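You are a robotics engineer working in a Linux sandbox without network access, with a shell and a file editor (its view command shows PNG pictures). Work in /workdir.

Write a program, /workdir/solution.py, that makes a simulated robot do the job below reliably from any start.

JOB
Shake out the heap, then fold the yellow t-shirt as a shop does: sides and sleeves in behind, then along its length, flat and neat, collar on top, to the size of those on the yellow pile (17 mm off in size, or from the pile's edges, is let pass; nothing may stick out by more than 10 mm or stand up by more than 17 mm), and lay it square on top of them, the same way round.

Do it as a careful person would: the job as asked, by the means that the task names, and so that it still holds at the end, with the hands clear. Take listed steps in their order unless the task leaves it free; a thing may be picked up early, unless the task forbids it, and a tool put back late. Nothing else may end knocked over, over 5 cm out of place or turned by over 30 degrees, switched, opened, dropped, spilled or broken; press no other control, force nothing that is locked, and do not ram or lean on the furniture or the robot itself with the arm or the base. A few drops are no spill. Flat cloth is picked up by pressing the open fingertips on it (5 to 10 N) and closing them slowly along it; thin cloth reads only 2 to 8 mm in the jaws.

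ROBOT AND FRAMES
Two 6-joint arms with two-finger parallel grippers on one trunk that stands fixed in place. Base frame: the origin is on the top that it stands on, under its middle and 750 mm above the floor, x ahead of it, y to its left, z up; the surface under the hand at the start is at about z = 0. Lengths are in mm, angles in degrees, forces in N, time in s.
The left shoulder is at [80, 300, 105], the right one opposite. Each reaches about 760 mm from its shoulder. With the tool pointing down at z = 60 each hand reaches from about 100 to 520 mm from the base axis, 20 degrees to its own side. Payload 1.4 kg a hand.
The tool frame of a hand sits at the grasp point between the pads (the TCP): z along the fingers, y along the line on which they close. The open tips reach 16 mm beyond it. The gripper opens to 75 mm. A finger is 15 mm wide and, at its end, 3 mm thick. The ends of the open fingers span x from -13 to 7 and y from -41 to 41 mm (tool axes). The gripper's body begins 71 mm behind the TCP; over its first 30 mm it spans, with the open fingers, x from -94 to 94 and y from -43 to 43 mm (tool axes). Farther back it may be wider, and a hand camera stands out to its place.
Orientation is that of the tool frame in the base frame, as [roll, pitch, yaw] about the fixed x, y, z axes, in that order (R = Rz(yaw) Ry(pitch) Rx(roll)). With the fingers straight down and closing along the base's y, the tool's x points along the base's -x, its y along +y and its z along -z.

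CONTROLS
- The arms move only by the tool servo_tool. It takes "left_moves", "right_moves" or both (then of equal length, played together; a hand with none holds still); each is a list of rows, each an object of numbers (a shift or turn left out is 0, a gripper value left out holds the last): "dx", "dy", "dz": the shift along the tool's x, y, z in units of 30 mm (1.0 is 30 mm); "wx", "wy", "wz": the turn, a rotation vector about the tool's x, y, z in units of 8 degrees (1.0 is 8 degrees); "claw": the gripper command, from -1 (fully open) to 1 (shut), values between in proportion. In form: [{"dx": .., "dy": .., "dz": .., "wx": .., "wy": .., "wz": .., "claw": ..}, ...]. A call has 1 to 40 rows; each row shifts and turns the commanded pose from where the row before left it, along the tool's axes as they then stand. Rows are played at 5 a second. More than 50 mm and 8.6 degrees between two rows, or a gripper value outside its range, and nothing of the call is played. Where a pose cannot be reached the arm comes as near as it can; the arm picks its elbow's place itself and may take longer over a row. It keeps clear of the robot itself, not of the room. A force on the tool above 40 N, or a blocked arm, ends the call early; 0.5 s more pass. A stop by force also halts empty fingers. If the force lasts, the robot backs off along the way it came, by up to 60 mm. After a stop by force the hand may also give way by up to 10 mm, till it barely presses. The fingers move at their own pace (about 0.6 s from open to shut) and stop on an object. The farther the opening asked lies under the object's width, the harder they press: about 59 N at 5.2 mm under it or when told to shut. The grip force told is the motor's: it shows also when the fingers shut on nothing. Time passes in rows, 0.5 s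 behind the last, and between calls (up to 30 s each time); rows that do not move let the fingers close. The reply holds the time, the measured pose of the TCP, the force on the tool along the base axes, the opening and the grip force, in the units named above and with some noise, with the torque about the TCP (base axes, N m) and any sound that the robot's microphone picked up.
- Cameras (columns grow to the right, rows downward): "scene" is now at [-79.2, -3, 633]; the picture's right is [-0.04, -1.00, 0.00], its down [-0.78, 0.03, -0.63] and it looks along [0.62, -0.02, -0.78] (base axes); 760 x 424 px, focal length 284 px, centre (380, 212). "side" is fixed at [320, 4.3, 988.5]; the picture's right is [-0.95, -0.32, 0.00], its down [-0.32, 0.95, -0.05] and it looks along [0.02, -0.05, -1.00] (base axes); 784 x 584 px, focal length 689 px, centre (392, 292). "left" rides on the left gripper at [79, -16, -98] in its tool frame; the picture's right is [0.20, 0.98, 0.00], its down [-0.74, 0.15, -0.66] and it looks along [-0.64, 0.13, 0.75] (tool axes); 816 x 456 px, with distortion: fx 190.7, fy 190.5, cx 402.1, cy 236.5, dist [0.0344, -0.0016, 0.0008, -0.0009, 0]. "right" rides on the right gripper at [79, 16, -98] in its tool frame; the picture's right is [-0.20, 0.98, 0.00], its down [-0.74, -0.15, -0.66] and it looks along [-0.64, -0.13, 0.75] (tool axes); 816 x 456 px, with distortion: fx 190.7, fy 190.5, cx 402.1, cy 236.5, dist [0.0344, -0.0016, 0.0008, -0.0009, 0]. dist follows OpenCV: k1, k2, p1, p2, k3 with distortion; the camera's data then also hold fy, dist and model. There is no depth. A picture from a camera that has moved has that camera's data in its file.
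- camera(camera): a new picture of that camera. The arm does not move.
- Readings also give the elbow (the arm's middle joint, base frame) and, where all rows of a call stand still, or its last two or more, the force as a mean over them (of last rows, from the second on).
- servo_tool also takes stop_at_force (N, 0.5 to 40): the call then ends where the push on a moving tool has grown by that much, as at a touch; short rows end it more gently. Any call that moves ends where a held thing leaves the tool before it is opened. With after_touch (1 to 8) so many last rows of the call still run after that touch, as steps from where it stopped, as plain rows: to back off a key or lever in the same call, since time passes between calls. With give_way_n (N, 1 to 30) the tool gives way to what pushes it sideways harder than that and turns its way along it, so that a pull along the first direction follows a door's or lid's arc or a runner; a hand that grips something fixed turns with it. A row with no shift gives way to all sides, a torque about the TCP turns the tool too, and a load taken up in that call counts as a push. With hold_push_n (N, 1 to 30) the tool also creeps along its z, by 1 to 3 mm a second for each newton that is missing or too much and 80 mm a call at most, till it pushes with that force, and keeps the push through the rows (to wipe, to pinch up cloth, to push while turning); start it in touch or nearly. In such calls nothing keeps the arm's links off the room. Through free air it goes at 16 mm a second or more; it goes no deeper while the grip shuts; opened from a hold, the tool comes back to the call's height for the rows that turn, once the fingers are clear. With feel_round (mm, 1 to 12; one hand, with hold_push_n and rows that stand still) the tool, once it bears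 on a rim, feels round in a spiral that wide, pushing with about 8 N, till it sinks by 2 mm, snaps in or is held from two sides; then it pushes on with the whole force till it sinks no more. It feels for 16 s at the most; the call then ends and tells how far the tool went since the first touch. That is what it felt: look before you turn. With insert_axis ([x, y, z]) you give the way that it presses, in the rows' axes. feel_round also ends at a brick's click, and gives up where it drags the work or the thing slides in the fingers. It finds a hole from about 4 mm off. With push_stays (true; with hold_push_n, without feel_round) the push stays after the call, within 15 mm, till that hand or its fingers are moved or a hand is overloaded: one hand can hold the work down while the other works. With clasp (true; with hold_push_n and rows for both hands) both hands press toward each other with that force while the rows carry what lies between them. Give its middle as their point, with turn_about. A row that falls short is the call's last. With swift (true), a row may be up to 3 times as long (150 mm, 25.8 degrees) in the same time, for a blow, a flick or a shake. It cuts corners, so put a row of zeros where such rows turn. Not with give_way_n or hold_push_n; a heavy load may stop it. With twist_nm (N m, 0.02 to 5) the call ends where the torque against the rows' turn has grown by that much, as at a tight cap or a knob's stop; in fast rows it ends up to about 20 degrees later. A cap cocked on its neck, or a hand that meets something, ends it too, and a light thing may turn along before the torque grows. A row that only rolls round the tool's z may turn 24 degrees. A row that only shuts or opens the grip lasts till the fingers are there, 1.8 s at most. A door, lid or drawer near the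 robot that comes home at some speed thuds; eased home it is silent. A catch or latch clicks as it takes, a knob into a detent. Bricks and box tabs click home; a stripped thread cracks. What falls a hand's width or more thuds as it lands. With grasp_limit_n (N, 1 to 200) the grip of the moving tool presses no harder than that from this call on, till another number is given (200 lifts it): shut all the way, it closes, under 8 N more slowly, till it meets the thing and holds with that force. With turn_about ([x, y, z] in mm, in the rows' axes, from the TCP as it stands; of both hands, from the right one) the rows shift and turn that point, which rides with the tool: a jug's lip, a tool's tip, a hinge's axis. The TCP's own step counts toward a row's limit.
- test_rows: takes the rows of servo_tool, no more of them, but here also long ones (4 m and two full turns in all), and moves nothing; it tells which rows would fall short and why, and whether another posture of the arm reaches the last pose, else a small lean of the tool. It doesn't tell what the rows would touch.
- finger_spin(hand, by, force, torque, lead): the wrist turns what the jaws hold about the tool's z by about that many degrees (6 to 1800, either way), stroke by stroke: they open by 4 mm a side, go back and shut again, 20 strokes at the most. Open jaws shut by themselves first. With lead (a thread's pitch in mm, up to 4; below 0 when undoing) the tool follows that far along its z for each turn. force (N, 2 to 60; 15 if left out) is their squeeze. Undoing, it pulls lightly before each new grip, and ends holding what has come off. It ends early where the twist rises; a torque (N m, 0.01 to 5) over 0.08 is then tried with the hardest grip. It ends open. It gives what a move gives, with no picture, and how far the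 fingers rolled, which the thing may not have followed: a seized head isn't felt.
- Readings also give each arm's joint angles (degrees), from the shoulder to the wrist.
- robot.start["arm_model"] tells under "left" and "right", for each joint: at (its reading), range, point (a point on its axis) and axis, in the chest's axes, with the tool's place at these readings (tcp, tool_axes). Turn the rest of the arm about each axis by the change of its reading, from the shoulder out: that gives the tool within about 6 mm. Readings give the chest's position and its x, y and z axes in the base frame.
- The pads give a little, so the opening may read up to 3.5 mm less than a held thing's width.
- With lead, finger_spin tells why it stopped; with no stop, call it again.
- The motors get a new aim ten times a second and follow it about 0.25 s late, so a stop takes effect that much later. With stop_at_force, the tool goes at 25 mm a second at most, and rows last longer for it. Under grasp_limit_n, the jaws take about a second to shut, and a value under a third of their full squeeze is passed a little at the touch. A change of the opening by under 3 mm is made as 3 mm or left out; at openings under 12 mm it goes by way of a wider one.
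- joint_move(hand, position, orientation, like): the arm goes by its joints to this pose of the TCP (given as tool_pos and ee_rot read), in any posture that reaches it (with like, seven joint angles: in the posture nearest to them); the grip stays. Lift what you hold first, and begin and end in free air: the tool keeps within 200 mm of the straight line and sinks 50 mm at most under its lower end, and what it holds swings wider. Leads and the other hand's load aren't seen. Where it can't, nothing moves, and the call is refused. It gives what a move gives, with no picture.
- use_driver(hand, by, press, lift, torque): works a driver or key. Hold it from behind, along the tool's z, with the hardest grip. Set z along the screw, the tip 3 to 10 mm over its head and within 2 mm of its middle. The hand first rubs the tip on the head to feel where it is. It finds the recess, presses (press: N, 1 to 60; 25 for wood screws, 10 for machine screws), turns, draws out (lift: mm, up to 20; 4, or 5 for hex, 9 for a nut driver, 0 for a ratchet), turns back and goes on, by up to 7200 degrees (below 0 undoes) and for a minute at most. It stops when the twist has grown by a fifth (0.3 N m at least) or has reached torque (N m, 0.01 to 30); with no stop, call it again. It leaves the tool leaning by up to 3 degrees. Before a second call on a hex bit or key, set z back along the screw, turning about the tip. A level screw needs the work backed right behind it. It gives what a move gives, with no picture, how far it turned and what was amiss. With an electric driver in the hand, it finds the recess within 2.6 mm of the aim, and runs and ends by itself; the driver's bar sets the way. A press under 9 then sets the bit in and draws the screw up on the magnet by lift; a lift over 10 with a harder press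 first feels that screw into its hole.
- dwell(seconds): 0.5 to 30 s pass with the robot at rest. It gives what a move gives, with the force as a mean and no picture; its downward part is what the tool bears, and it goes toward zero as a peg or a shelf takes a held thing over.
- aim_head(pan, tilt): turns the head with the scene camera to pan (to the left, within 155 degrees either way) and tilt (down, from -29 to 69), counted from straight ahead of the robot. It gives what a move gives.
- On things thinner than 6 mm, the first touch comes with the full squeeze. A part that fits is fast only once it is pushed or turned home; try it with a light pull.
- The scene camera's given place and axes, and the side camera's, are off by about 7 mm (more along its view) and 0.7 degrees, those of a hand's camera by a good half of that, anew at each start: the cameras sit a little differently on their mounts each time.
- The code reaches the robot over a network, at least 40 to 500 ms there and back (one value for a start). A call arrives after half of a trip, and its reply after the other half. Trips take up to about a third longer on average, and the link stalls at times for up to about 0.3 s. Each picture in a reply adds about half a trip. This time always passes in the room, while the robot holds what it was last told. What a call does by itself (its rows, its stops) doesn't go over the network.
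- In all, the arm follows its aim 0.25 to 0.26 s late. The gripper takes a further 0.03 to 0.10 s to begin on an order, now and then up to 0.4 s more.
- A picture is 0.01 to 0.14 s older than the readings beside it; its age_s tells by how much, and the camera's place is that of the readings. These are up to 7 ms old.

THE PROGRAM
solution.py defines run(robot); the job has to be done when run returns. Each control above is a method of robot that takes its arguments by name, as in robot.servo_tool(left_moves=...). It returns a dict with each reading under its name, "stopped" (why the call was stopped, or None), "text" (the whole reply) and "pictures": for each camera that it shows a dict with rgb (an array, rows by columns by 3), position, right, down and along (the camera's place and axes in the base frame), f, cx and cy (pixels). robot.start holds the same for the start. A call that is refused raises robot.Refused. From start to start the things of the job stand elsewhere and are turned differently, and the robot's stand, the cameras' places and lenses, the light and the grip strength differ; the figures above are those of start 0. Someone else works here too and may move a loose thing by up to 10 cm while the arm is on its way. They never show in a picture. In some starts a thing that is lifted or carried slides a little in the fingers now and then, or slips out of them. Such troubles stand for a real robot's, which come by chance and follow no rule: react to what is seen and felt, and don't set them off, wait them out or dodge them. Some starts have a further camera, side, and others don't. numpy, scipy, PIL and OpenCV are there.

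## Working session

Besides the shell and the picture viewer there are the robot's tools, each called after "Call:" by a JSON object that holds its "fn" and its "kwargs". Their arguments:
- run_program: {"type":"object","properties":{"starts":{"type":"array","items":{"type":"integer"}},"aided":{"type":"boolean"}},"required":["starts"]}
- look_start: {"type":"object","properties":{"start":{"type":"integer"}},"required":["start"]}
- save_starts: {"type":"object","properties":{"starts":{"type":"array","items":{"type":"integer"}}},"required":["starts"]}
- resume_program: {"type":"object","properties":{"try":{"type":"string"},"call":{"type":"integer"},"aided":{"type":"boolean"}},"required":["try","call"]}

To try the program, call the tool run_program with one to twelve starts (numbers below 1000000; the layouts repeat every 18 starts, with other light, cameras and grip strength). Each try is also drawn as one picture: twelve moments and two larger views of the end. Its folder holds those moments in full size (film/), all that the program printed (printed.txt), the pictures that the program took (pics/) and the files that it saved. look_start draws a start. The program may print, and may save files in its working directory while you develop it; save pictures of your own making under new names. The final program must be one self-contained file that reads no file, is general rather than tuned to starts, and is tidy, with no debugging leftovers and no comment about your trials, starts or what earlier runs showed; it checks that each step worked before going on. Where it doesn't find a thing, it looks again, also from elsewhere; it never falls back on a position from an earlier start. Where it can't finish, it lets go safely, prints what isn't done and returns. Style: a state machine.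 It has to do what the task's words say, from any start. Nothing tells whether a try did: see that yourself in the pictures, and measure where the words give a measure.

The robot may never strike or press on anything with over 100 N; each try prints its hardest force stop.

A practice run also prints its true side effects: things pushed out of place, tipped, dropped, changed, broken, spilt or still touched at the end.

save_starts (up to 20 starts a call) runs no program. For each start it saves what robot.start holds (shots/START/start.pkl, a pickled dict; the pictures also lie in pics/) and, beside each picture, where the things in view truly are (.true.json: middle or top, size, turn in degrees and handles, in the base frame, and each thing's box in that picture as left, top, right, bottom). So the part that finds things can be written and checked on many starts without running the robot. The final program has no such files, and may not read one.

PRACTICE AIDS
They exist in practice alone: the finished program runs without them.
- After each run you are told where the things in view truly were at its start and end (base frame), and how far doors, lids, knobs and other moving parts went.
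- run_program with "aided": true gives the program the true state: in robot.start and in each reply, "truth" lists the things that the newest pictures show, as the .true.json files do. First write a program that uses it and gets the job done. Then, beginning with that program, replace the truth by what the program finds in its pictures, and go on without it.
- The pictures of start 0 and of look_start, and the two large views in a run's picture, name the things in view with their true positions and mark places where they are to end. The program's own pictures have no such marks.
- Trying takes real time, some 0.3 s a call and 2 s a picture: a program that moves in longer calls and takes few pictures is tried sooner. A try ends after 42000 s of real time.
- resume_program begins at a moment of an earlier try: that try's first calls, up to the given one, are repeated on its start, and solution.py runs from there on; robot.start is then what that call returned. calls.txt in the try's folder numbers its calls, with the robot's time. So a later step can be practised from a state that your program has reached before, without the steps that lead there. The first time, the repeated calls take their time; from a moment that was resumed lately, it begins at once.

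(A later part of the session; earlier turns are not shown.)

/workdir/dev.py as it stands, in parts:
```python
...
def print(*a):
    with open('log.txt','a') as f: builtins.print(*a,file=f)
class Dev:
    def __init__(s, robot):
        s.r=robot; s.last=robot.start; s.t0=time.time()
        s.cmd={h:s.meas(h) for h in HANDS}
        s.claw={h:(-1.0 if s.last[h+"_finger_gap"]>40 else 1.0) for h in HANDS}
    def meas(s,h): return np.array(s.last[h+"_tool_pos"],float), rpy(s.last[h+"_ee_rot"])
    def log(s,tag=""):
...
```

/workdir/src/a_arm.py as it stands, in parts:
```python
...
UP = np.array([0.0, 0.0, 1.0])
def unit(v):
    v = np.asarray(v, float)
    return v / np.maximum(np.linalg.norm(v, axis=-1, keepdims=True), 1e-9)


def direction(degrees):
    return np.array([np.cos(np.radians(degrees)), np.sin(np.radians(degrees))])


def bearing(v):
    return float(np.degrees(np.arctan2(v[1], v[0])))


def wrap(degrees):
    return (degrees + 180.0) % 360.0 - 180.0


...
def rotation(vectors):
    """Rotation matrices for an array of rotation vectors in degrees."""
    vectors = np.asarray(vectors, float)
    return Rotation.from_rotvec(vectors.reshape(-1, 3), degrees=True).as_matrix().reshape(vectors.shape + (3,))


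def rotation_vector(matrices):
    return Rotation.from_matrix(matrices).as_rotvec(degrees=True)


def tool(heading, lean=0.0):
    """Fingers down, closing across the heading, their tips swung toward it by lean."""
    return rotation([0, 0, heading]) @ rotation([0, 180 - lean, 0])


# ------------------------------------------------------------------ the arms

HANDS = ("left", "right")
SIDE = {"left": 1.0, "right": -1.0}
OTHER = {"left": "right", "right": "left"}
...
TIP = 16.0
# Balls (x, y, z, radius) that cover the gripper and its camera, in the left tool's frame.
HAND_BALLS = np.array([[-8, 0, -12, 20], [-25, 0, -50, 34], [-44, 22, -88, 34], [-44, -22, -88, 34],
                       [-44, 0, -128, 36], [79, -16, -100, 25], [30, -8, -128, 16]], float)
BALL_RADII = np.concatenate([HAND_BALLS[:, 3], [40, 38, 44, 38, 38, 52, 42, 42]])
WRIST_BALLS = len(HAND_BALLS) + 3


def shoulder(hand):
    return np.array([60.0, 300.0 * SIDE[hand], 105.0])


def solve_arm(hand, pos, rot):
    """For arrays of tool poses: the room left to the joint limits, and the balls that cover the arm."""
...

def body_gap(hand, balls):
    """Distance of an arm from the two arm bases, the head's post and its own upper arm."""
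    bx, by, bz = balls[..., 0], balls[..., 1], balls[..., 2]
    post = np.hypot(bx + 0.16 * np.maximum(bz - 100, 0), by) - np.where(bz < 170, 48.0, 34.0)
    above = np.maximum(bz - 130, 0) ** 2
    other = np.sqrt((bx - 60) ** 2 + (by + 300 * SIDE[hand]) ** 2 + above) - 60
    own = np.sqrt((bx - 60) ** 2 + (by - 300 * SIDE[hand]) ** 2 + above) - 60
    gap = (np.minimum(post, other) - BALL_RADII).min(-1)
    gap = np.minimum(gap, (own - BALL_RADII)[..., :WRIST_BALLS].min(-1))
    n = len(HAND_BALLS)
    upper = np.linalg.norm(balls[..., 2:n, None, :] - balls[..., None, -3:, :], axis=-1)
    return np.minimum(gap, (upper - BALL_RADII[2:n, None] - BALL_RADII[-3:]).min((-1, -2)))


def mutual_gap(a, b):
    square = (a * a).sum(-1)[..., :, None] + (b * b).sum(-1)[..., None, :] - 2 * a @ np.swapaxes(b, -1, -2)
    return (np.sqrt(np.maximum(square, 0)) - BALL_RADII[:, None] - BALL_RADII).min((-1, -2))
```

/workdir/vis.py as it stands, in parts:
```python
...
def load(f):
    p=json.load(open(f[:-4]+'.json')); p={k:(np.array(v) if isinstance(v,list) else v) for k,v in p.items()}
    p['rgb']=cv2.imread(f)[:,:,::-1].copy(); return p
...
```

Call:
{"fn": "run_program", "kwargs": {"starts": [0,18,36,54]}}

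```text
start 0: the program ran to its end; ended at 130 s after 922 calls; force stops 0; side effects: none; picture: runs/007_start0/film.png
truly, at the start (base frame, mm): yellow t-shirt middle [381.0, 74.0, 33.0], its own corners (two of the hem, then the upper outer ends) [[393.0, 96.0, 1.0], [394.0, 44.0, 2.0], [430.0, -3.0, 1.0], [323.0, 112.0, 1.0]], the middle of its top edge [388.0, 49.0, 69.0], 18% lying open; folded yellow t-shirt middle [365.0, -352.0, 35.0], turned 111.0 degrees; folded yellow t-shirt middle [362.0, -348.0, 14.0], turned 109.0 degrees; stock tray middle [364.0, -349.0, 11.0], turned 110.0 degrees
truly, at the end (base frame, mm): yellow t-shirt middle [381.0, 74.0, 33.0], its own corners (two of the hem, then the upper outer ends) [[393.0, 96.0, 1.0], [394.0, 44.0, 2.0], [430.0, -3.0, 1.0], [323.0, 112.0, 1.0]], the middle of its top edge [388.0, 49.0, 69.0], 18% lying open; folded yellow t-shirt middle [365.0, -352.0, 35.0], turned 111.0 degrees; folded yellow t-shirt middle [362.0, -348.0, 14.0], turned 109.0 degrees; stock tray middle [364.0, -349.0, 11.0], turned 110.0 degrees

start 18: the program ran to its end; ended at 135 s after 889 calls; force stops 0; side effects: none; picture: runs/007_start18/film.png
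truly, at the start (base frame, mm): yellow t-shirt middle [381.0, 74.0, 33.0], its own corners (two of the hem, then the upper outer ends) [[393.0, 96.0, 1.0], [394.0, 44.0, 2.0], [430.0, -3.0, 1.0], [323.0, 112.0, 1.0]], the middle of its top edge [388.0, 49.0, 69.0], 18% lying open; folded yellow t-shirt middle [365.0, -352.0, 35.0], turned 111.0 degrees; folded yellow t-shirt middle [362.0, -348.0, 14.0], turned 109.0 degrees; stock tray middle [364.0, -349.0, 11.0], turned 110.0 degrees
truly, at the end (base frame, mm): yellow t-shirt middle [381.0, 74.0, 33.0], its own corners (two of the hem, then the upper outer ends) [[393.0, 96.0, 1.0], [394.0, 44.0, 2.0], [430.0, -3.0, 1.0], [323.0, 112.0, 1.0]], the middle of its top edge [388.0, 49.0, 69.0], 18% lying open; folded yellow t-shirt middle [365.0, -352.0, 35.0], turned 111.0 degrees; folded yellow t-shirt middle [362.0, -348.0, 14.0], turned 109.0 degrees; stock tray middle [364.0, -349.0, 11.0], turned 110.0 degrees

start 36: the program ran to its end; ended at 91 s after 1070 calls; force stops 0; side effects: none; picture: runs/007_start36/film.png
truly, at the start (base frame, mm): yellow t-shirt middle [381.0, 74.0, 33.0], its own corners (two of the hem, then the upper outer ends) [[393.0, 96.0, 1.0], [394.0, 44.0, 2.0], [430.0, -3.0, 1.0], [323.0, 112.0, 1.0]], the middle of its top edge [388.0, 49.0, 69.0], 18% lying open; folded yellow t-shirt middle [365.0, -352.0, 35.0], turned 111.0 degrees; folded yellow t-shirt middle [362.0, -348.0, 14.0], turned 109.0 degrees; stock tray middle [364.0, -349.0, 11.0], turned 110.0 degrees
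truly, at the end (base frame, mm): yellow t-shirt middle [381.0, 74.0, 33.0], its own corners (two of the hem, then the upper outer ends) [[393.0, 96.0, 1.0], [394.0, 44.0, 2.0], [430.0, -3.0, 1.0], [323.0, 112.0, 1.0]], the middle of its top edge [388.0, 49.0, 69.0], 18% lying open; folded yellow t-shirt middle [365.0, -352.0, 35.0], turned 111.0 degrees; folded yellow t-shirt middle [362.0, -348.0, 14.0], turned 109.0 degrees; stock tray middle [364.0, -349.0, 11.0], turned 110.0 degrees

start 54: the program ran to its end; ended at 140 s after 689 calls; force stops 0; side effects: none; picture: runs/007_start54/film.png
truly, at the start (base frame, mm): yellow t-shirt middle [381.0, 74.0, 33.0], its own corners (two of the hem, then the upper outer ends) [[393.0, 96.0, 1.0], [394.0, 44.0, 2.0], [430.0, -3.0, 1.0], [323.0, 112.0, 1.0]], the middle of its top edge [388.0, 49.0, 69.0], 18% lying open; folded yellow t-shirt middle [365.0, -352.0, 35.0], turned 111.0 degrees; folded yellow t-shirt middle [362.0, -348.0, 14.0], turned 109.0 degrees; stock tray middle [364.0, -349.0, 11.0], turned 110.0 degrees
truly, at the end (base frame, mm): yellow t-shirt middle [381.0, 74.0, 33.0], its own corners (two of the hem, then the upper outer ends) [[393.0, 96.0, 1.0], [394.0, 44.0, 2.0], [430.0, -3.0, 1.0], [323.0, 112.0, 1.0]], the middle of its top edge [388.0, 49.0, 69.0], 18% lying open; folded yellow t-shirt middle [365.0, -352.0, 35.0], turned 111.0 degrees
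```

```bash
cd /workdir; cat > probe.py <<'EOF'
import pickle,re,glob,collections
exec(open('/workdir/src/a_arm.py').read())
np.set_printoptions(precision=0,suppress=True,linewidth=200)
for f in sorted(glob.glob('runs/007_*/probe.pkl')):
    D=pickle.load(open(f,'rb')); ok=[];hit=[]; why=collections.Counter()
    for P,RR,other,t in D:
        sl,b=solve_arm('left',P,RR); gb=body_gap('left',b); gm=mutual_gap(b,other); g=np.minimum(gb,gm)
        m=re.search(r'row 1: ([^;]*); short by ([0-9.]+) mm',t)
        if not m: ok.append(g.min()); continue
        why[m.group(1)]+=1
        k=int(round((1-float(m.group(2))/np.linalg.norm(P[-1]-P[0]))*59)); k=min(max(k,0),59)
        hit.append(g[k])
        if g[k]>8: print('   ',m.group(1),P[k],round(gb[k]),round(gm[k]),'cam',b[k,5],'body',b[k,4])
    print(f,len(D),why); print(' ok pct',np.percentile(ok,[0,10,25,50])); print(' hit pct',np.percentile(hit,[0,10,50,75,90,100]))
EOF
python3 probe.py | cut -c1-200 | awk '/^    /{c++; if(c>14) next} !/^    /{c=0} {print}'
```

```text
    the arm would meet the robot's body [155. 209.  93.] 10 359 cam [143. 306. 176.] body [110. 191. 219.]
    the arm would meet the robot's body [103. 166.  52.] 25 342 cam [ -9. 169. 115.] body [ 95. 179. 187.]
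    the arm would meet the robot's body [172. 219.  86.] 24 419 cam [163. 327. 156.] body [142. 218. 218.]
    the arm would meet the robot's body [  64. -167.   66.] 23 29 cam [104. -59. 122.] body [  55. -147.  200.]
    the arm would meet the robot's body [ 74. 174.  73.] 32 328 cam [ -6. 136. 167.] body [113. 164. 202.]
    the arm would meet the other arm [  42. -201.  136.] 8 11 cam [ 69. -82. 174.] body [  28. -161.  264.]
    the arm would meet the robot's body [ 15. 168.  91.] 13 363 cam [ -7. 153. 217.] body [112. 180. 184.]
    the arm would meet the robot's body [28. 73. 72.] 16 270 cam [-31.  98. 183.] body [ 96.  96. 187.]
    the arm would meet the robot's body [  71. -178.   81.] 35 55 cam [124. -66. 114.] body [ 109. -151.  208.]
    the arm would meet the robot's body [ 89. 200.  56.] 20 334 cam [-20. 231. 117.] body [ 71. 178. 188.]
    the arm would meet the robot's body [146. 231.  41.] 29 374 cam [244. 262. 118.] body [162. 177. 164.]
    the arm would meet the robot's body [123. 202.  77.] 32 415 cam [ 42. 181. 175.] body [161. 212. 206.]
    the arm would meet the robot's body [ 165. -128.   29.] 22 20 cam [104. -38.  97.] body [ 111. -153.  151.]
    the arm would meet the other arm [ 130. -240.   76.] 16 42 cam [ 251. -206.  101.] body [ 167. -186.  194.]
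runs/007_start0/probe.pkl 921 Counter({"the arm would meet the robot's body": 432, 'the arm would meet the other arm': 29})
 ok pct [-55. -22.  -9.   5.]
 hit pct [-54. -33.  -5.   9.  24.  58.]
    the arm would meet the robot's body [ 90. 167.  85.] 19 408 cam [ 34. 218. 188.] body [161. 212. 191.]
    the arm would meet the robot's body [185. 235.  66.] 14 336 cam [180. 281. 186.] body [106. 180. 162.]
    the arm would meet the robot's body [82. 70. 32.] 9 260 cam [-20. 129.  82.] body [ 67.  88. 165.]
    the arm would meet the robot's body [198. 305.  84.] 27 453 cam [161. 209. 161.] body [176. 323. 216.]
    the arm would meet the robot's body [ 221. -174.   68.] 32 115 cam [  94. -178.   48.] body [134. -98. 139.]
    the arm would meet the robot's body [200. 244.  50.] 12 396 cam [205. 319. 155.] body [139. 211. 166.]
    the arm would meet the robot's body [174. 209.  51.] 17 386 cam [161. 312. 128.] body [122. 201. 176.]
    the arm would meet the robot's body [191. 157.  44.] 11 405 cam [ 76. 205.  73.] body [161. 202. 168.]
    the arm would meet the other arm [  99. -224.  176.] 24 9 cam [ 176. -163.  259.] body [  52. -158.  285.]
    the arm would meet the robot's body [33. 86. 62.] 13 313 cam [-68. 158.  94.] body [ 11. 128. 189.]
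    the arm would meet the robot's body [154. 316. 143.] 13 466 cam [ 58. 369. 209.] body [122. 278. 269.]
    the arm would meet the robot's body [204. 304.  88.] 11 436 cam [179. 366. 198.] body [160. 240. 199.]
    the arm would meet the robot's body [ 78. 178.  76.] 17 355 cam [-31. 226. 124.] body [ 57. 193. 209.]
    the arm would meet the robot's body [166. 235.  89.] 9 397 cam [138. 327. 175.] body [141. 208. 219.]
runs/007_start18/probe.pkl 888 Counter({"the arm would meet the robot's body": 448, 'the arm would meet the other arm': 36})
 ok pct [-47. -25. -11.   4.]
 hit pct [-51. -33.  -7.  10.  24.  56.]
    the arm would meet the other arm [363.  -2. 114.] 169 24 cam [236.  -8. 133.] body [303.  56. 220.]
    the arm would meet the other arm [295.  28. 236.] 110 16 cam [187.  70. 290.] body [271.  16. 368.]
    the arm would meet the other arm [227.  41. 112.] 168 32 cam [300. 141. 143.] body [261.  68. 240.]
    the arm would meet the other arm [352.  64.  87.] 165 20 cam [248. 102. 151.] body [338.  45. 220.]
    the arm would meet the other arm [411.  50. 125.] 201 20 cam [287.  64. 155.] body [364.  29. 250.]
    the arm would meet the other arm [252.  69. 109.] 116 46 cam [153.  50. 189.] body [261.  92. 242.]
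    the arm would meet the other arm [287.  77. 130.] 138 19 cam [171.  70. 185.] body [271.  64. 264.]
    the arm would meet the other arm [419. -52. 255.] 218 27 cam [435.  75. 243.] body [400.  33. 358.]
    the arm would meet the other arm [277.  39.  79.] 157 18 cam [195.  59. 176.] body [318.  47. 208.]
    the arm would meet the other arm [291.  68.  64.] 130 28 cam [225.  66. 174.] body [350.  42. 183.]
    the arm would meet the other arm [227.  77.  63.] 112 32 cam [157. 115. 165.] body [275.  75. 190.]
    the arm would meet the other arm [251. 101. 132.] 85 26 cam [201. 166. 231.] body [280.  71. 260.]
    the arm would meet the other arm [340.   6. 251.] 151 28 cam [241.  74. 297.] body [342.  63. 373.]
    the arm would meet the other arm [370. 131. 108.] 151 12 cam [343. 179. 224.] body [339.  52. 213.]
runs/007_start36/probe.pkl 1069 Counter({'the arm would meet the other arm': 792, "the arm would meet the robot's body": 7})
 ok pct [-56. -18.  -3.  11.]
 hit pct [-51. -13.  20.  28.  35.  49.]
    the arm would meet the other arm [214.  77. 226.] 107 28 cam [132. 167. 268.] body [191.  99. 357.]
    the arm would meet the other arm [300. 117. 182.] 99 12 cam [198. 156. 250.] body [272.  67. 305.]
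    the arm would meet the other arm [192. 118. 180.] 74 25 cam [115. 187. 256.] body [199. 112. 315.]
    the arm would meet the other arm [203.  25. 169.] 73 14 cam [103.  34. 250.] body [211.  90. 287.]
    the arm would meet the other arm [257. 122. 232.] 146 32 cam [236. 223. 308.] body [198. 111. 353.]
    the arm would meet the other arm [190. 103. 221.] 89 37 cam [142. 208. 277.] body [177. 114. 355.]
    the arm would meet the other arm [289. 159. 225.] 97 37 cam [174. 212. 250.] body [215. 125. 333.]
    the arm would meet the other arm [196.  78. 189.] 88 37 cam [ 87.  96. 254.] body [194. 119. 318.]
    the arm would meet the other arm [363.  45. 199.] 198 10 cam [236.  62. 192.] body [285.  55. 309.]
    the arm would meet the other arm [102.  12. 327.] 52 24 cam [ 87. 139. 339.] body [ 78.  71. 446.]
    the arm would meet the other arm [200.  74. 185.] 80 36 cam [104.  48. 266.] body [197. 122. 312.]
    the arm would meet the other arm [220. 103. 226.] 89 31 cam [164. 199. 291.] body [202.  99. 360.]
    the arm would meet the other arm [227.  66. 234.] 95 28 cam [112.  56. 292.] body [207. 104. 363.]
    the arm would meet the other arm [326. 123. 173.] 117 9 cam [244. 181. 253.] body [281.  64. 286.]
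runs/007_start54/probe.pkl 688 Counter({'the arm would meet the other arm': 424, "the arm would meet the robot's body": 3})
 ok pct [-55. -24.  -9.   3.]
 hit pct [-50. -21.   6.  18.  31.  43.]
```

```bash
cd /workdir; python3 - <<'EOF'
s=open('src/a_arm.py').read()
a=s.index("# Balls (x, y"); b=s.index("def shoulder")
s=s[:a]+'''# Balls (x, y, z, radius) that cover the gripper and its camera, in the left tool's frame.
HAND_BALLS = np.array([[-8, 0, -12, 20], [-35, 45, -60, 25], [-35, -45, -60, 25], [-44, 40, -92, 36], [-44, -40, -92, 36],
                       [-44, 0, -135, 40], [79, -16, -100, 28], [30, -8, -128, 18]], float)
# Radii of the balls on the wrist, its motor, the forearm's end, the forearm, the elbow and the upper arm.
ARM_RADII = np.array([42, 42, 48, 42, 42, 55, 45, 45], float)
BALL_RADII = np.concatenate([HAND_BALLS[:, 3], ARM_RADII])
# Radii of the post's foot, the post and an arm's base; heights of that foot and base; the post's slant.
BODY = np.array([48, 34, 60, 170, 130, 0.16])


'''+s[b:]
a=s.index("def body_gap"); b=s.index("def mutual_gap")
s=s[:a]+'''def body_gap(hand, balls):
    """Distance of an arm from the two arm bases, the head's post and its own upper arm."""
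    foot, pole, base, foot_top, base_top, slant = BODY
    n = len(HAND_BALLS)
    bx, by, bz = balls[..., 0], balls[..., 1], balls[..., 2]
    post = np.minimum(np.hypot(bx + slant * bz, by) - pole,
                      np.sqrt(bx ** 2 + by ** 2 + np.maximum(bz - foot_top, 0) ** 2) - foot)
    above = np.maximum(bz - base_top, 0) ** 2
    other = np.sqrt((bx - 60) ** 2 + (by + 300 * SIDE[hand]) ** 2 + above) - base
    own = np.sqrt((bx - 60) ** 2 + (by - 300 * SIDE[hand]) ** 2 + above) - base
    gap = (np.minimum(post, other) - BALL_RADII).min(-1)
    gap = np.minimum(gap, (own - BALL_RADII)[..., :n + 3].min(-1))
    upper = np.linalg.norm(balls[..., :n, None, :] - balls[..., None, -3:, :], axis=-1)
    return np.minimum(gap, (upper - BALL_RADII[:n, None] - BALL_RADII[-3:]).min((-1, -2)))


'''+s[b:]
open('src/a_arm.py','w').write(s)
EOF
cat > fitballs.py <<'EOF'
import pickle,re,glob
exec(open('/workdir/src/a_arm.py').read())
np.set_printoptions(precision=1,suppress=True,linewidth=200)
rng=np.random.default_rng(0)
PP=[];RS=[];OT=[];LB=[]
RO={0:([330,-400,200],tool(-20,30)),18:([330,-400,200],tool(-20,30)),36:([330,-60,170],tool(60,35)),54:([250,0,300],tool(30,70))}
keys=list(RO)
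for f in sorted(glob.glob('runs/007_*/probe.pkl')):
    v=int(f.split('start')[1].split('/')[0])
    for P,RR,other,t in pickle.load(open(f,'rb')):
        m=re.search(r'row 1: ([^;]*); short by ([0-9.]+) mm',t)
        if not m: ks=[(59,0),(int(rng.integers(35,59)),0)]
        else:
            k=int(round((1-float(m.group(2))/np.linalg.norm(P[-1]-P[0]))*59)); k=min(max(k,0),59); ks=[(k,1),(max(k-int(rng.integers(3,12)),0),0)]
        for k,l in ks: PP.append(P[k]);RS.append(RR[k]);OT.append(keys.index(v));LB.append(l)
PP,RS,OT,LB=map(np.array,(PP,RS,OT,LB))
x0=np.concatenate([HAND_BALLS.ravel(),ARM_RADII,BODY*[1,1,1,1,1,200]])
def gaps(x):
    global HAND_BALLS,ARM_RADII,BALL_RADII,BODY
    HAND_BALLS=x[:32].reshape(8,4); ARM_RADII=x[32:40]; BALL_RADII=np.concatenate([HAND_BALLS[:,3],ARM_RADII]); BODY=x[40:]/[1,1,1,1,1,200]
    o=np.array([solve_arm('right',np.array(RO[k][0],float),RO[k][1])[1] for k in keys])
    b=solve_arm('left',PP,RS)[1]
    return np.minimum(body_gap('left',b),mutual_gap(b,o[OT]))
def res(x):
    g=gaps(x); return np.concatenate([np.where(LB==1,np.where(g>0,g,0.6*g),np.minimum(g,0)*0.6),(x-x0)*0.6])
r=optimize.least_squares(res,x0,loss='soft_l1',f_scale=8,diff_step=None,max_nfev=25)
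g=gaps(r.x); print(HAND_BALLS.round().tolist(),ARM_RADII.round().tolist(),BODY)
print(np.percentile(g[LB==1],[0,5,25,50,75,95,99,100]),np.percentile(g[LB==0],[0,1,5,25]))
for i in np.argsort(-g*(LB==1))[:8]: print(PP[i],g[i].round(),OT[i])
EOF
time python3 fitballs.py
```

```text
[[-5.0, 3.0, 20.0, 7.0], [-10.0, 59.0, -49.0, 9.0], [-13.0, -51.0, -21.0, 13.0], [-84.0, 42.0, -50.0, 8.0], [-87.0, -54.0, -61.0, 12.0], [-48.0, 1.0, -151.0, 29.0], [94.0, -22.0, -103.0, 8.0], [29.0, -18.0, -120.0, 3.0]] [41.0, 40.0, 56.0, 26.0, 39.0, 64.0, 43.0, 44.0] [47.5 34.5 82.2 67.8 81.1  0.3]
[-27.3 -12.2  -6.   -1.9   2.3   8.7  17.5  35.7] [-25.4  -9.7  -1.8  11.8]
[  97.  -162.5   42.3] 36.0 0
[ 153.2 -121.5  238. ] 29.0 2
[ 89.6 147.9  62. ] 29.0 0
[  40.8 -167.5   76.7] 28.0 0
[  83.1 -147.1   51.4] 27.0 1
[  94.8 -136.6   33.7] 26.0 0
[202.7 178.9  70.9] 25.0 0
[ 221.1 -173.6   68.2] 25.0 1
real	0m35.714s
user	0m35.684s
sys	0m2.847s
```

```bash
cd /workdir; python3 - <<'EOF'
s=open('src/a_arm.py').read()
s=s.replace("BODY = np.array([48, 34, 60, 170, 130, 0.16])","BODY = np.array([48, 34, 75, 70, 85, 0.3, 60, 220])")
s=s.replace("foot, pole, base, foot_top, base_top, slant = BODY","foot, pole, base, foot_top, base_top, slant, plate, plate_end = BODY")
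s=s.replace("    gap = (np.minimum(post, other) - BALL_RADII).min(-1)","    plates = np.sqrt((bx - 60) ** 2 + np.maximum(abs(abs(by) - 300) - (300 - plate_end), 0) ** 2 + bz ** 2) - plate\n    gap = (np.minimum(np.minimum(post, other), plates) - BALL_RADII).min(-1)")
s=s.replace("""[[-8, 0, -12, 20], [-35, 45, -60, 25], [-35, -45, -60, 25], [-44, 40, -92, 36], [-44, -40, -92, 36],
                       [-44, 0, -135, 40], [79, -16, -100, 28], [30, -8, -128, 18]]""","""[[-5, 0, 8, 14], [-10, 52, -35, 14], [-10, -52, -35, 14], [-82, 46, -58, 14], [-82, -46, -58, 14],
                       [-46, 0, -135, 36], [88, -20, -102, 15], [29, -10, -120, 10]]""")
open('src/a_arm.py','w').write(s)
s=open('fitballs.py').read().replace("[1,1,1,1,1,200]","[1,1,1,1,1,200,1,1]").replace("(x-x0)*0.6","(x-x0)*np.r_[np.full(32,4.),np.full(16,0.5)]")
s=s.replace("r=optimize.least_squares(res,x0,loss='soft_l1',f_scale=8,diff_step=None,max_nfev=25)","n0=len(LB)\ndef res2(x):\n    r=res(x); r[:n0]=np.sign(r[:n0])*np.sqrt(2*64*(np.sqrt(1+r[:n0]**2/64)-1)); return r\nr=optimize.least_squares(res2,x0,max_nfev=25)")
open('fitballs.py','w').write(s)
EOF
python3 fitballs.py
```

```text
[[-4.0, -1.0, 8.0, 10.0], [-8.0, 53.0, -36.0, 11.0], [-12.0, -52.0, -28.0, 14.0], [-82.0, 46.0, -57.0, 11.0], [-85.0, -51.0, -60.0, 12.0], [-45.0, 1.0, -140.0, 30.0], [90.0, -20.0, -103.0, 10.0], [29.0, -10.0, -120.0, 8.0]] [41.0, 41.0, 56.0, 26.0, 46.0, 62.0, 43.0, 43.0] [ 47.5  33.6  73.3  70.7  94.8   0.3  67.9 213. ]
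[-42.3 -12.9  -5.9  -1.8   2.4   8.1  12.9  21.8] [-29.4 -10.5  -2.9  11.1]
[ 153.2 -121.5  238. ] 22.0 2
[ 102.4 -222.1  198.1] 20.0 0
[ 61.4  44.2 112.5] 19.0 1
[129.6 -11.7  37.5] 18.0 1
[  37.9 -224.5  180.7] 17.0 0
[178.5 203.5  88.5] 17.0 1
[ 68.  -24.5  96.2] 17.0 0
[ 180.  -195.9  205.3] 17.0 0
```

```bash
cd /workdir; python3 - <<'EOF'
import re
s=open('src/a_arm.py').read()
a=s.index("HAND_BALLS = np"); b=s.index("# Radii of the balls on the wrist")
s=s[:a]+'''HAND_BALLS = np.array([[-4, 0, 8, 10], [-8, 53, -36, 11], [-12, -52, -28, 14], [-82, 46, -57, 11],
                       [-85, -51, -60, 12], [-45, 0, -140, 30], [90, -20, -103, 10], [29, -10, -120, 8]], float)
'''+s[b:]
s=s.replace("[42, 42, 48, 42, 42, 55, 45, 45]","[41, 41, 56, 30, 46, 62, 43, 43]")
s=s.replace("""# Radii of the post's foot, the post and an arm's base; heights of that foot and base; the post's slant.
BODY = np.array([48, 34, 75, 70, 85, 0.3, 60, 220])
""","")
a=s.index("def body_gap"); b=s.index("def mutual_gap")
s=s[:a]+'''def body_gap(hand, balls):
    """Distance of an arm from the head's post, the arms' bases and plates, and its own upper arm."""
    n = len(HAND_BALLS)
    x, y, z = balls[..., 0], balls[..., 1], balls[..., 2]
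    post = np.minimum(np.hypot(x + 0.3 * z, y) - 34, np.sqrt(x * x + y * y + np.maximum(z - 71, 0) ** 2) - 48)
    ahead, above = (x - 60) ** 2, np.maximum(z - 95, 0) ** 2
    plates = np.sqrt(ahead + np.maximum(abs(abs(y) - 300) - 87, 0) ** 2 + z * z) - 68
    other = np.sqrt(ahead + (y + 300 * SIDE[hand]) ** 2 + above) - 73
    own = np.sqrt(ahead + (y - 300 * SIDE[hand]) ** 2 + above) - 73
    gap = (np.minimum(post, other) - BALL_RADII).min(-1)
    gap = np.minimum(gap, (np.minimum(own, plates) - BALL_RADII)[..., :n + 3].min(-1))
    return np.minimum(gap, ball_gap(balls[..., :n, :], balls[..., -3:, :], BALL_RADII[:n], BALL_RADII[-3:]))


def ball_gap(a, b, radii_a=BALL_RADII, radii_b=BALL_RADII):
    square = (a * a).sum(-1)[..., :, None] + (b * b).sum(-1)[..., None, :] - 2 * a @ np.swapaxes(b, -1, -2)
    return (np.sqrt(np.maximum(square, 0)) - radii_a[:, None] - radii_b).min((-1, -2))
'''
a=s.index("def tool("); b=s.index("# ------------------------------------------------------------------ the arms")
s=s[:a]+'''def attitude(heading, lean=0.0, toward=None):
    """A hand's attitude: the swing of its fingertips from straight down (x, y), and its heading.

    The fingers close across the heading, and the hand's camera rides behind it."""
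    return np.append(lean * direction(heading if toward is None else toward), heading)


def tool_frame(swing, heading):
    nil = np.zeros_like(swing[..., 0])
    lean = rotation(np.stack([swing[..., 1], -swing[..., 0], nil], -1))
    return lean @ (rotation(np.asarray(heading)[..., None] * UP) * [-1, 1, -1])


def attitude_of(frame):
    z = frame[:, 2]
    swing = unit(z[:2]) * np.degrees(np.arccos(np.clip(-z[2], -1, 1)))
    return np.append(swing, bearing(-tool_frame(swing, 0.0).T[0] @ frame[:, :2] * [-1, -1]))


'''+s[b:]
open('src/a_arm.py','w').write(s)
EOF
cat > src/b_motion.py <<'EOF'


# ------------------------------------------------------------------ moving

OPEN_GAP = 75.0
EXTRA_LEAN = np.arange(-30.0, 116.0, 5.0)
EXTRA_TWIST = np.arange(-48.0, 49.0, 8.0)
SLACK_WANTED, GAP_WANTED = 7.0, 18.0


class Trouble(Exception):
    """A step did not work; the state machine looks afresh."""


class Goal:
    """Where a hand is to be at the end of a leg. What is None stays; a firm attitude is not to be bent."""

    def __init__(self, pos=None, att=None, gap=None, firm=False):
        self.pos, self.att, self.gap, self.firm = pos, att, gap, firm


class Leg:
    """A straight piece of a move, for one or both hands, at so many mm a row."""

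    def __init__(self, goals, pace=46.0, rows=1):
        self.goals, self.pace, self.rows = goals, pace, rows


def radial(hand, pos):
    return unit(np.asarray(pos)[..., :2] - shoulder(hand)[:2])


class Arms:
    """Plans and plays moves in the base frame, and keeps track of the commanded poses."""

    def __init__(self, robot):
        self.robot = robot
        self.reading = robot.start
        self.pos, self.att = {}, {}
        self.gap = {hand: OPEN_GAP if self.opening(hand) > 20 else 0.0 for hand in HANDS}
        self.walls = []
        for hand in HANDS:
            self.adopt_reading(hand)

    def tcp(self, hand):
        return np.array(self.reading[hand + "_tool_pos"], float)

    def frame(self, hand):
        return Rotation.from_euler("xyz", self.reading[hand + "_ee_rot"], degrees=True).as_matrix()

    def opening(self, hand):
        return self.reading[hand + "_finger_gap"]

    def balls(self, hand):
        return solve_arm(hand, self.tcp(hand), self.frame(hand))[1]

    def adopt_reading(self, hand):
        self.pos[hand], self.att[hand] = self.tcp(hand), attitude_of(self.frame(hand))

    def strain(self, hand, pos, frame, other=None):
        """How far poses fall short of the wanted room to the joint limits, the robot and the room; 0 is fine."""
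        slack, balls = solve_arm(hand, pos, frame)
        gap = body_gap(hand, balls)
        if other is not None:
            gap = np.minimum(gap, ball_gap(balls, other))
        gap = np.minimum(gap, (balls[..., 3:, 2] - BALL_RADII[3:]).min(-1))
        for normal, offset in self.walls:
            gap = np.minimum(gap, (offset - balls[..., :2] @ normal - BALL_RADII).min(-1))
        return np.maximum(np.maximum((SLACK_WANTED - slack) / SLACK_WANTED, (GAP_WANTED - gap) / GAP_WANTED), 0)

    def sample(self, legs, start):
        """Cuts legs into short steps: for each hand the positions, the attitudes wished and their firmness."""
        hands = [hand for hand in HANDS if any(hand in leg.goals for leg in legs)]
        track = {hand: [np.concatenate([*start[hand], [1.0]])] for hand in hands}
        ends = []
        for leg in legs:
            last, new = {hand: track[hand][-1] for hand in hands}, {}
            for hand in hands:
                goal = leg.goals.get(hand, Goal(firm=last[hand][6] > 0))
                new[hand] = np.concatenate([last[hand][:3] if goal.pos is None else goal.pos,
                                            last[hand][3:6] if goal.att is None else goal.att, [float(goal.firm)]])
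                was, now = (bearing(radial(hand, row[:3])) for row in (last[hand], new[hand]))
                new[hand][5] = last[hand][5] + wrap(now - was) + wrap(new[hand][5] - now) - wrap(last[hand][5] - was)
            steps = int(max(max(np.linalg.norm(new[hand][:3] - last[hand][:3]) / 14,
                                np.linalg.norm(new[hand][3:6] - last[hand][3:6]) / 7) for hand in hands)) + 1
            for hand in hands:
                rows = np.linspace(last[hand], new[hand], steps + 1)[1:]
                rows[:-1, 6] = min(last[hand][6], new[hand][6]) if len(ends) else 0.0
                track[hand].extend(rows)
            ends.append(len(track[hands[0]]) - 1)
        return {hand: np.array(rows) for hand, rows in track.items()}, ends

    def ease(self, hand, track, other):
        """Leans and twists the hand along a track, as little as will keep the arm clear."""
        pos, att = track[:, :3], track[:, 3:6]
        if self.strain(hand, pos, tool_frame(att[:, :2], att[:, 2]), other)[1:].max() == 0:
            return att
        out = radial(hand, pos)
        swing = att[:, None, None, :2] + EXTRA_LEAN[:, None, None] * out[:, None, None, :]
        frames = tool_frame(swing, att[:, None, None, 2] + EXTRA_TWIST).astype(np.float32)
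        strain = self.strain(hand, pos[:, None, None, :], frames, None if other is None else other[:, None, None])
        bent = (EXTRA_LEAN[:, None] / 40) ** 2 + (EXTRA_TWIST / 25) ** 2
        cost = 40 * strain + 60 * strain ** 2 + bent * (1 + 3000 * track[:, 6, None, None])
        total, moves = cost[0] + 1e6 * bent, []
        shifts = [(i, j) for i in (0, -1, 1) for j in (0, -1, 1)]
        for step_cost in cost[1:]:
            padded = np.pad(total, 1, constant_values=1e12)
            options = np.stack([padded[1 + i:1 + i + bent.shape[0], 1 + j:1 + j + bent.shape[1]]
                                + 0.3 * (abs(i) + abs(j)) for i, j in shifts])
            moves.append(options.argmin(0))
            total = options.min(0) + step_cost
        cells = [np.array(np.unravel_index(total.argmin(), total.shape))]
        for move in moves[::-1]:
            cells.append(cells[-1] + shifts[move[tuple(cells[-1])]])
        cells = np.array(cells[::-1])
        extra = np.stack([EXTRA_LEAN[cells[:, 0]], EXTRA_TWIST[cells[:, 1]]], -1)
        loose = np.flatnonzero(track[:-1, 6] == 0)
        extra[loose] = (extra[loose - 1] + 2 * extra[loose] + extra[loose + 1]) / 4
        return att + np.column_stack([extra[:, :1] * out, extra[:, 1]])

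    def plan(self, legs, start=None):
        """Returns the tracks of the hands that move, the steps at which the legs end, and the worst strain."""
        start = start or {hand: (self.pos[hand], self.att[hand]) for hand in HANDS}
        tracks, ends = self.sample(legs, start)

        def arm_along(hand):
            if hand not in tracks:
                pos, att = start[hand]
                return np.repeat(solve_arm(hand, pos, tool_frame(att[:2], att[2]))[1][None], ends[-1] + 1, 0)
            track = tracks[hand]
            return solve_arm(hand, track[:, :3], tool_frame(track[:, 3:5], track[:, 5]))[1]

        for order, hand in enumerate(tracks):
            other = None if order == 0 and len(tracks) == 2 else arm_along(OTHER[hand])
            tracks[hand][:, 3:6] = self.ease(hand, tracks[hand], other)
        worst = 0.0
        for hand, track in tracks.items():
            strain = self.strain(hand, track[:, :3], tool_frame(track[:, 3:5], track[:, 5]), arm_along(OTHER[hand]))
            worst = max(worst, float(np.where(strain > strain[0], strain, np.minimum(strain, 0.9))[1:].max()))
        return tracks, ends, worst

    def move(self, legs, **options):
        tracks, ends, strain = self.plan(legs)
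        if strain > 1.3:
            raise Trouble("no clear way for the arm")
        rows = {hand: [] for hand in tracks}
        first = 0
        for leg, last in zip(legs, ends):
            effort = np.max([np.maximum(np.linalg.norm(np.diff(track[first:last + 1, :3], axis=0), axis=1) / leg.pace,
                                        np.linalg.norm(np.diff(track[first:last + 1, 3:6], axis=0), axis=1) / 8.2)
                             for track in tracks.values()], 0)
            clock = np.concatenate([[0], np.cumsum(effort + 1e-6)])
            count = max(leg.rows, int(np.ceil(clock[-1] - 1e-3)))
            for hand, track in tracks.items():
                goal = leg.goals.get(hand, Goal())
                gaps = np.linspace(self.gap[hand], self.gap[hand] if goal.gap is None else goal.gap, count + 1)[1:]
                for moment, gap in zip(np.linspace(0, clock[-1], count + 1)[1:], gaps):
                    pose = np.array([np.interp(moment, clock, track[first:last + 1, k]) for k in range(6)])
                    rows[hand].append(self.row_to(hand, pose[:3], pose[3:], gap))
            first = last
        self.play(rows, **options)

    def row_to(self, hand, pos, att, gap):
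        frame = tool_frame(self.att[hand][:2], self.att[hand][2])
        shift = frame.T @ (pos - self.pos[hand]) / 30.0
        turn = rotation_vector(frame.T @ tool_frame(att[:2], att[2])) / 8.0
        self.pos[hand], self.att[hand], self.gap[hand] = pos, att, gap
        values = [*shift, *turn, 1.0 - 2.0 * gap / OPEN_GAP]
        return {key: float(value) for key, value in zip(("dx", "dy", "dz", "wx", "wy", "wz", "claw"), values)}

    def play(self, rows, **options):
        count = len(next(iter(rows.values())))
        for first in range(0, count, 40):
            moves = {hand + "_moves": part[first:first + 40] for hand, part in rows.items()}
            self.reading = self.robot.servo_tool(**moves, **options)
            if self.reading["stopped"]:
                break
        pressing = {hand: self.pos[hand][2] < self.tcp(hand)[2] and self.pos[hand][2] < 70 for hand in rows}
        astray = [hand for hand in rows
                  if np.linalg.norm(self.tcp(hand) - self.pos[hand]) > (45 if pressing[hand] else 28)]
        if self.reading["stopped"] or astray:
            for hand in rows:
                self.adopt_reading(hand)
                self.gap[hand] = self.opening(hand) if self.opening(hand) > 18 else 0.0
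            raise Trouble("a move ended short of its goal")
EOF
cat > devx.py <<'EOF'
import time, os, builtins, glob, pickle
for _f in sorted(glob.glob('/workdir/src/[a-b]_*.py')): exec(compile(open(_f).read(),_f,'exec'))
np.set_printoptions(precision=1, suppress=True, linewidth=200)
def log(*a):
    with open('log.txt','a') as f: builtins.print(*a,file=f)
def variant(): return int(os.getcwd().split('start')[-1].split('_')[0])
def I(v): return np.round(v).astype(int).tolist()
class Spy:
    """logs every call of the robot"""
    def __init__(s,robot): s._r=robot; s.start=robot.start; s.Refused=robot.Refused; s.t0=time.time(); s.truth=robot.start.get('truth'); s.tag=''; s.arms=None; s.n=0
    def shirt(s):
        for t in s.truth or []:
            if t['name']=='yellow t-shirt': return t
    def __getattr__(s,name):
        f=getattr(s._r,name)
        def g(**k):
            r=f(**k); s.n+=1
            if r.get('truth'): s.truth=r['truth']
            o=f"#{s.n} [{time.time()-s.t0:.0f}s t={r.get('t','')}] {name} {k.get('camera','')}{s.tag} {r['stopped'] or ''}"; s.tag=''
            if name=='servo_tool':
                for h in HANDS:
                    if h+'_moves' in k:
                        p=np.array(r[h+'_tool_pos']); o+=f" | {h[0]}{len(k[h+'_moves'])} {I(p)}"+(f" e{I(p-s.arms.pos[h])} a{I(s.arms.att[h])}" if s.arms else '')+f" F{I(r[h+'_wrist_force'])} g{r[h+'_finger_gap']}/{r[h+'_grip_force']:.0f}"
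                ex=[l for l in r['text'].split('\n') if not l.startswith(('t:','left_','right_','chest','head pan','left joints allow','right joints allow'))]
                if ex: o+="\n   >> "+" / ".join(ex)[:400]
            t=s.shirt()
            if t and name=='camera': o+=f" {I(t['own_corners'])} n{I(t['neck'])} open {t['lies_open']} top {t['top_z']}"
            log(o); return r
        return g
EOF
python3 - <<'EOF'
exec(open('/workdir/devx.py').read())
import time
for a in ([10,20,30],[90,-40,-120],[0,0,170]):
    a=np.array(a,float); print(attitude_of(tool_frame(a[:2],a[2])))
print(tool_frame(np.array([30.,0]),0.))
class R: start=pickle.load(open('/workdir/shots/0/start.pkl','rb'))
A=Arms(R)
t=time.time(); tr,e,w=A.plan([Leg({'left':Goal([330,40,520]),'right':Goal([330,-300,300])})]); print(time.time()-t,e,w); print(tr['left'][::5])
EOF
cat runs/005_start26/calls.txt | sed -n 18,26p; grep -A1 "lay diag" runs/005_start26/log.txt
```

```text
[10. 20. 30.]
[  90.  -40. -120.]
[  0.   0. 170.]
[[-0.9  0.   0.5]
 [ 0.   1.   0. ]
 [-0.5  0.  -0.9]]
0.12407088279724121 [35] 0.0
[[396.4 297.  113.1  -1.5  -0.1   0.    1. ]
 [386.9 260.3 171.2   9.7  -1.5   0.    0. ]
 [377.4 223.6 229.4  21.6  -5.7   0.    0. ]
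 [367.9 186.9 287.5  30.2 -11.7   0.    0. ]
 [358.5 150.1 345.6  39.8 -20.9   0.    0. ]
 [349.  113.4 403.7  45.8 -30.6   0.    0. ]
 [339.5  76.7 461.9  52.2 -43.    2.    0. ]
 [330.   40.  520.   56.1 -55.6  16.    0. ]]
18 37.4 s camera
19 38.9 s servo_tool
20 39.0 s camera
21 42.0 s servo_tool
22 43.2 s aim_head
23 43.3 s camera
24 43.5 s camera
25 45.4 s servo_tool
26 50.6 s servo_tool
[ 586s t=42.0] lay diag  | l [232, 203, 85] e[32, -2, 35] F[1, -2, 2] g4.5/56 | r [230, -202, 85] e[30, 3, 35] F[2, 0, 2] g3.8/46
      [[236, -219, 73], [329, -48, 18], [229, 211, 72], [413, -99, 1]] n[402, 146, 10] open 0.5 top 100.0
```

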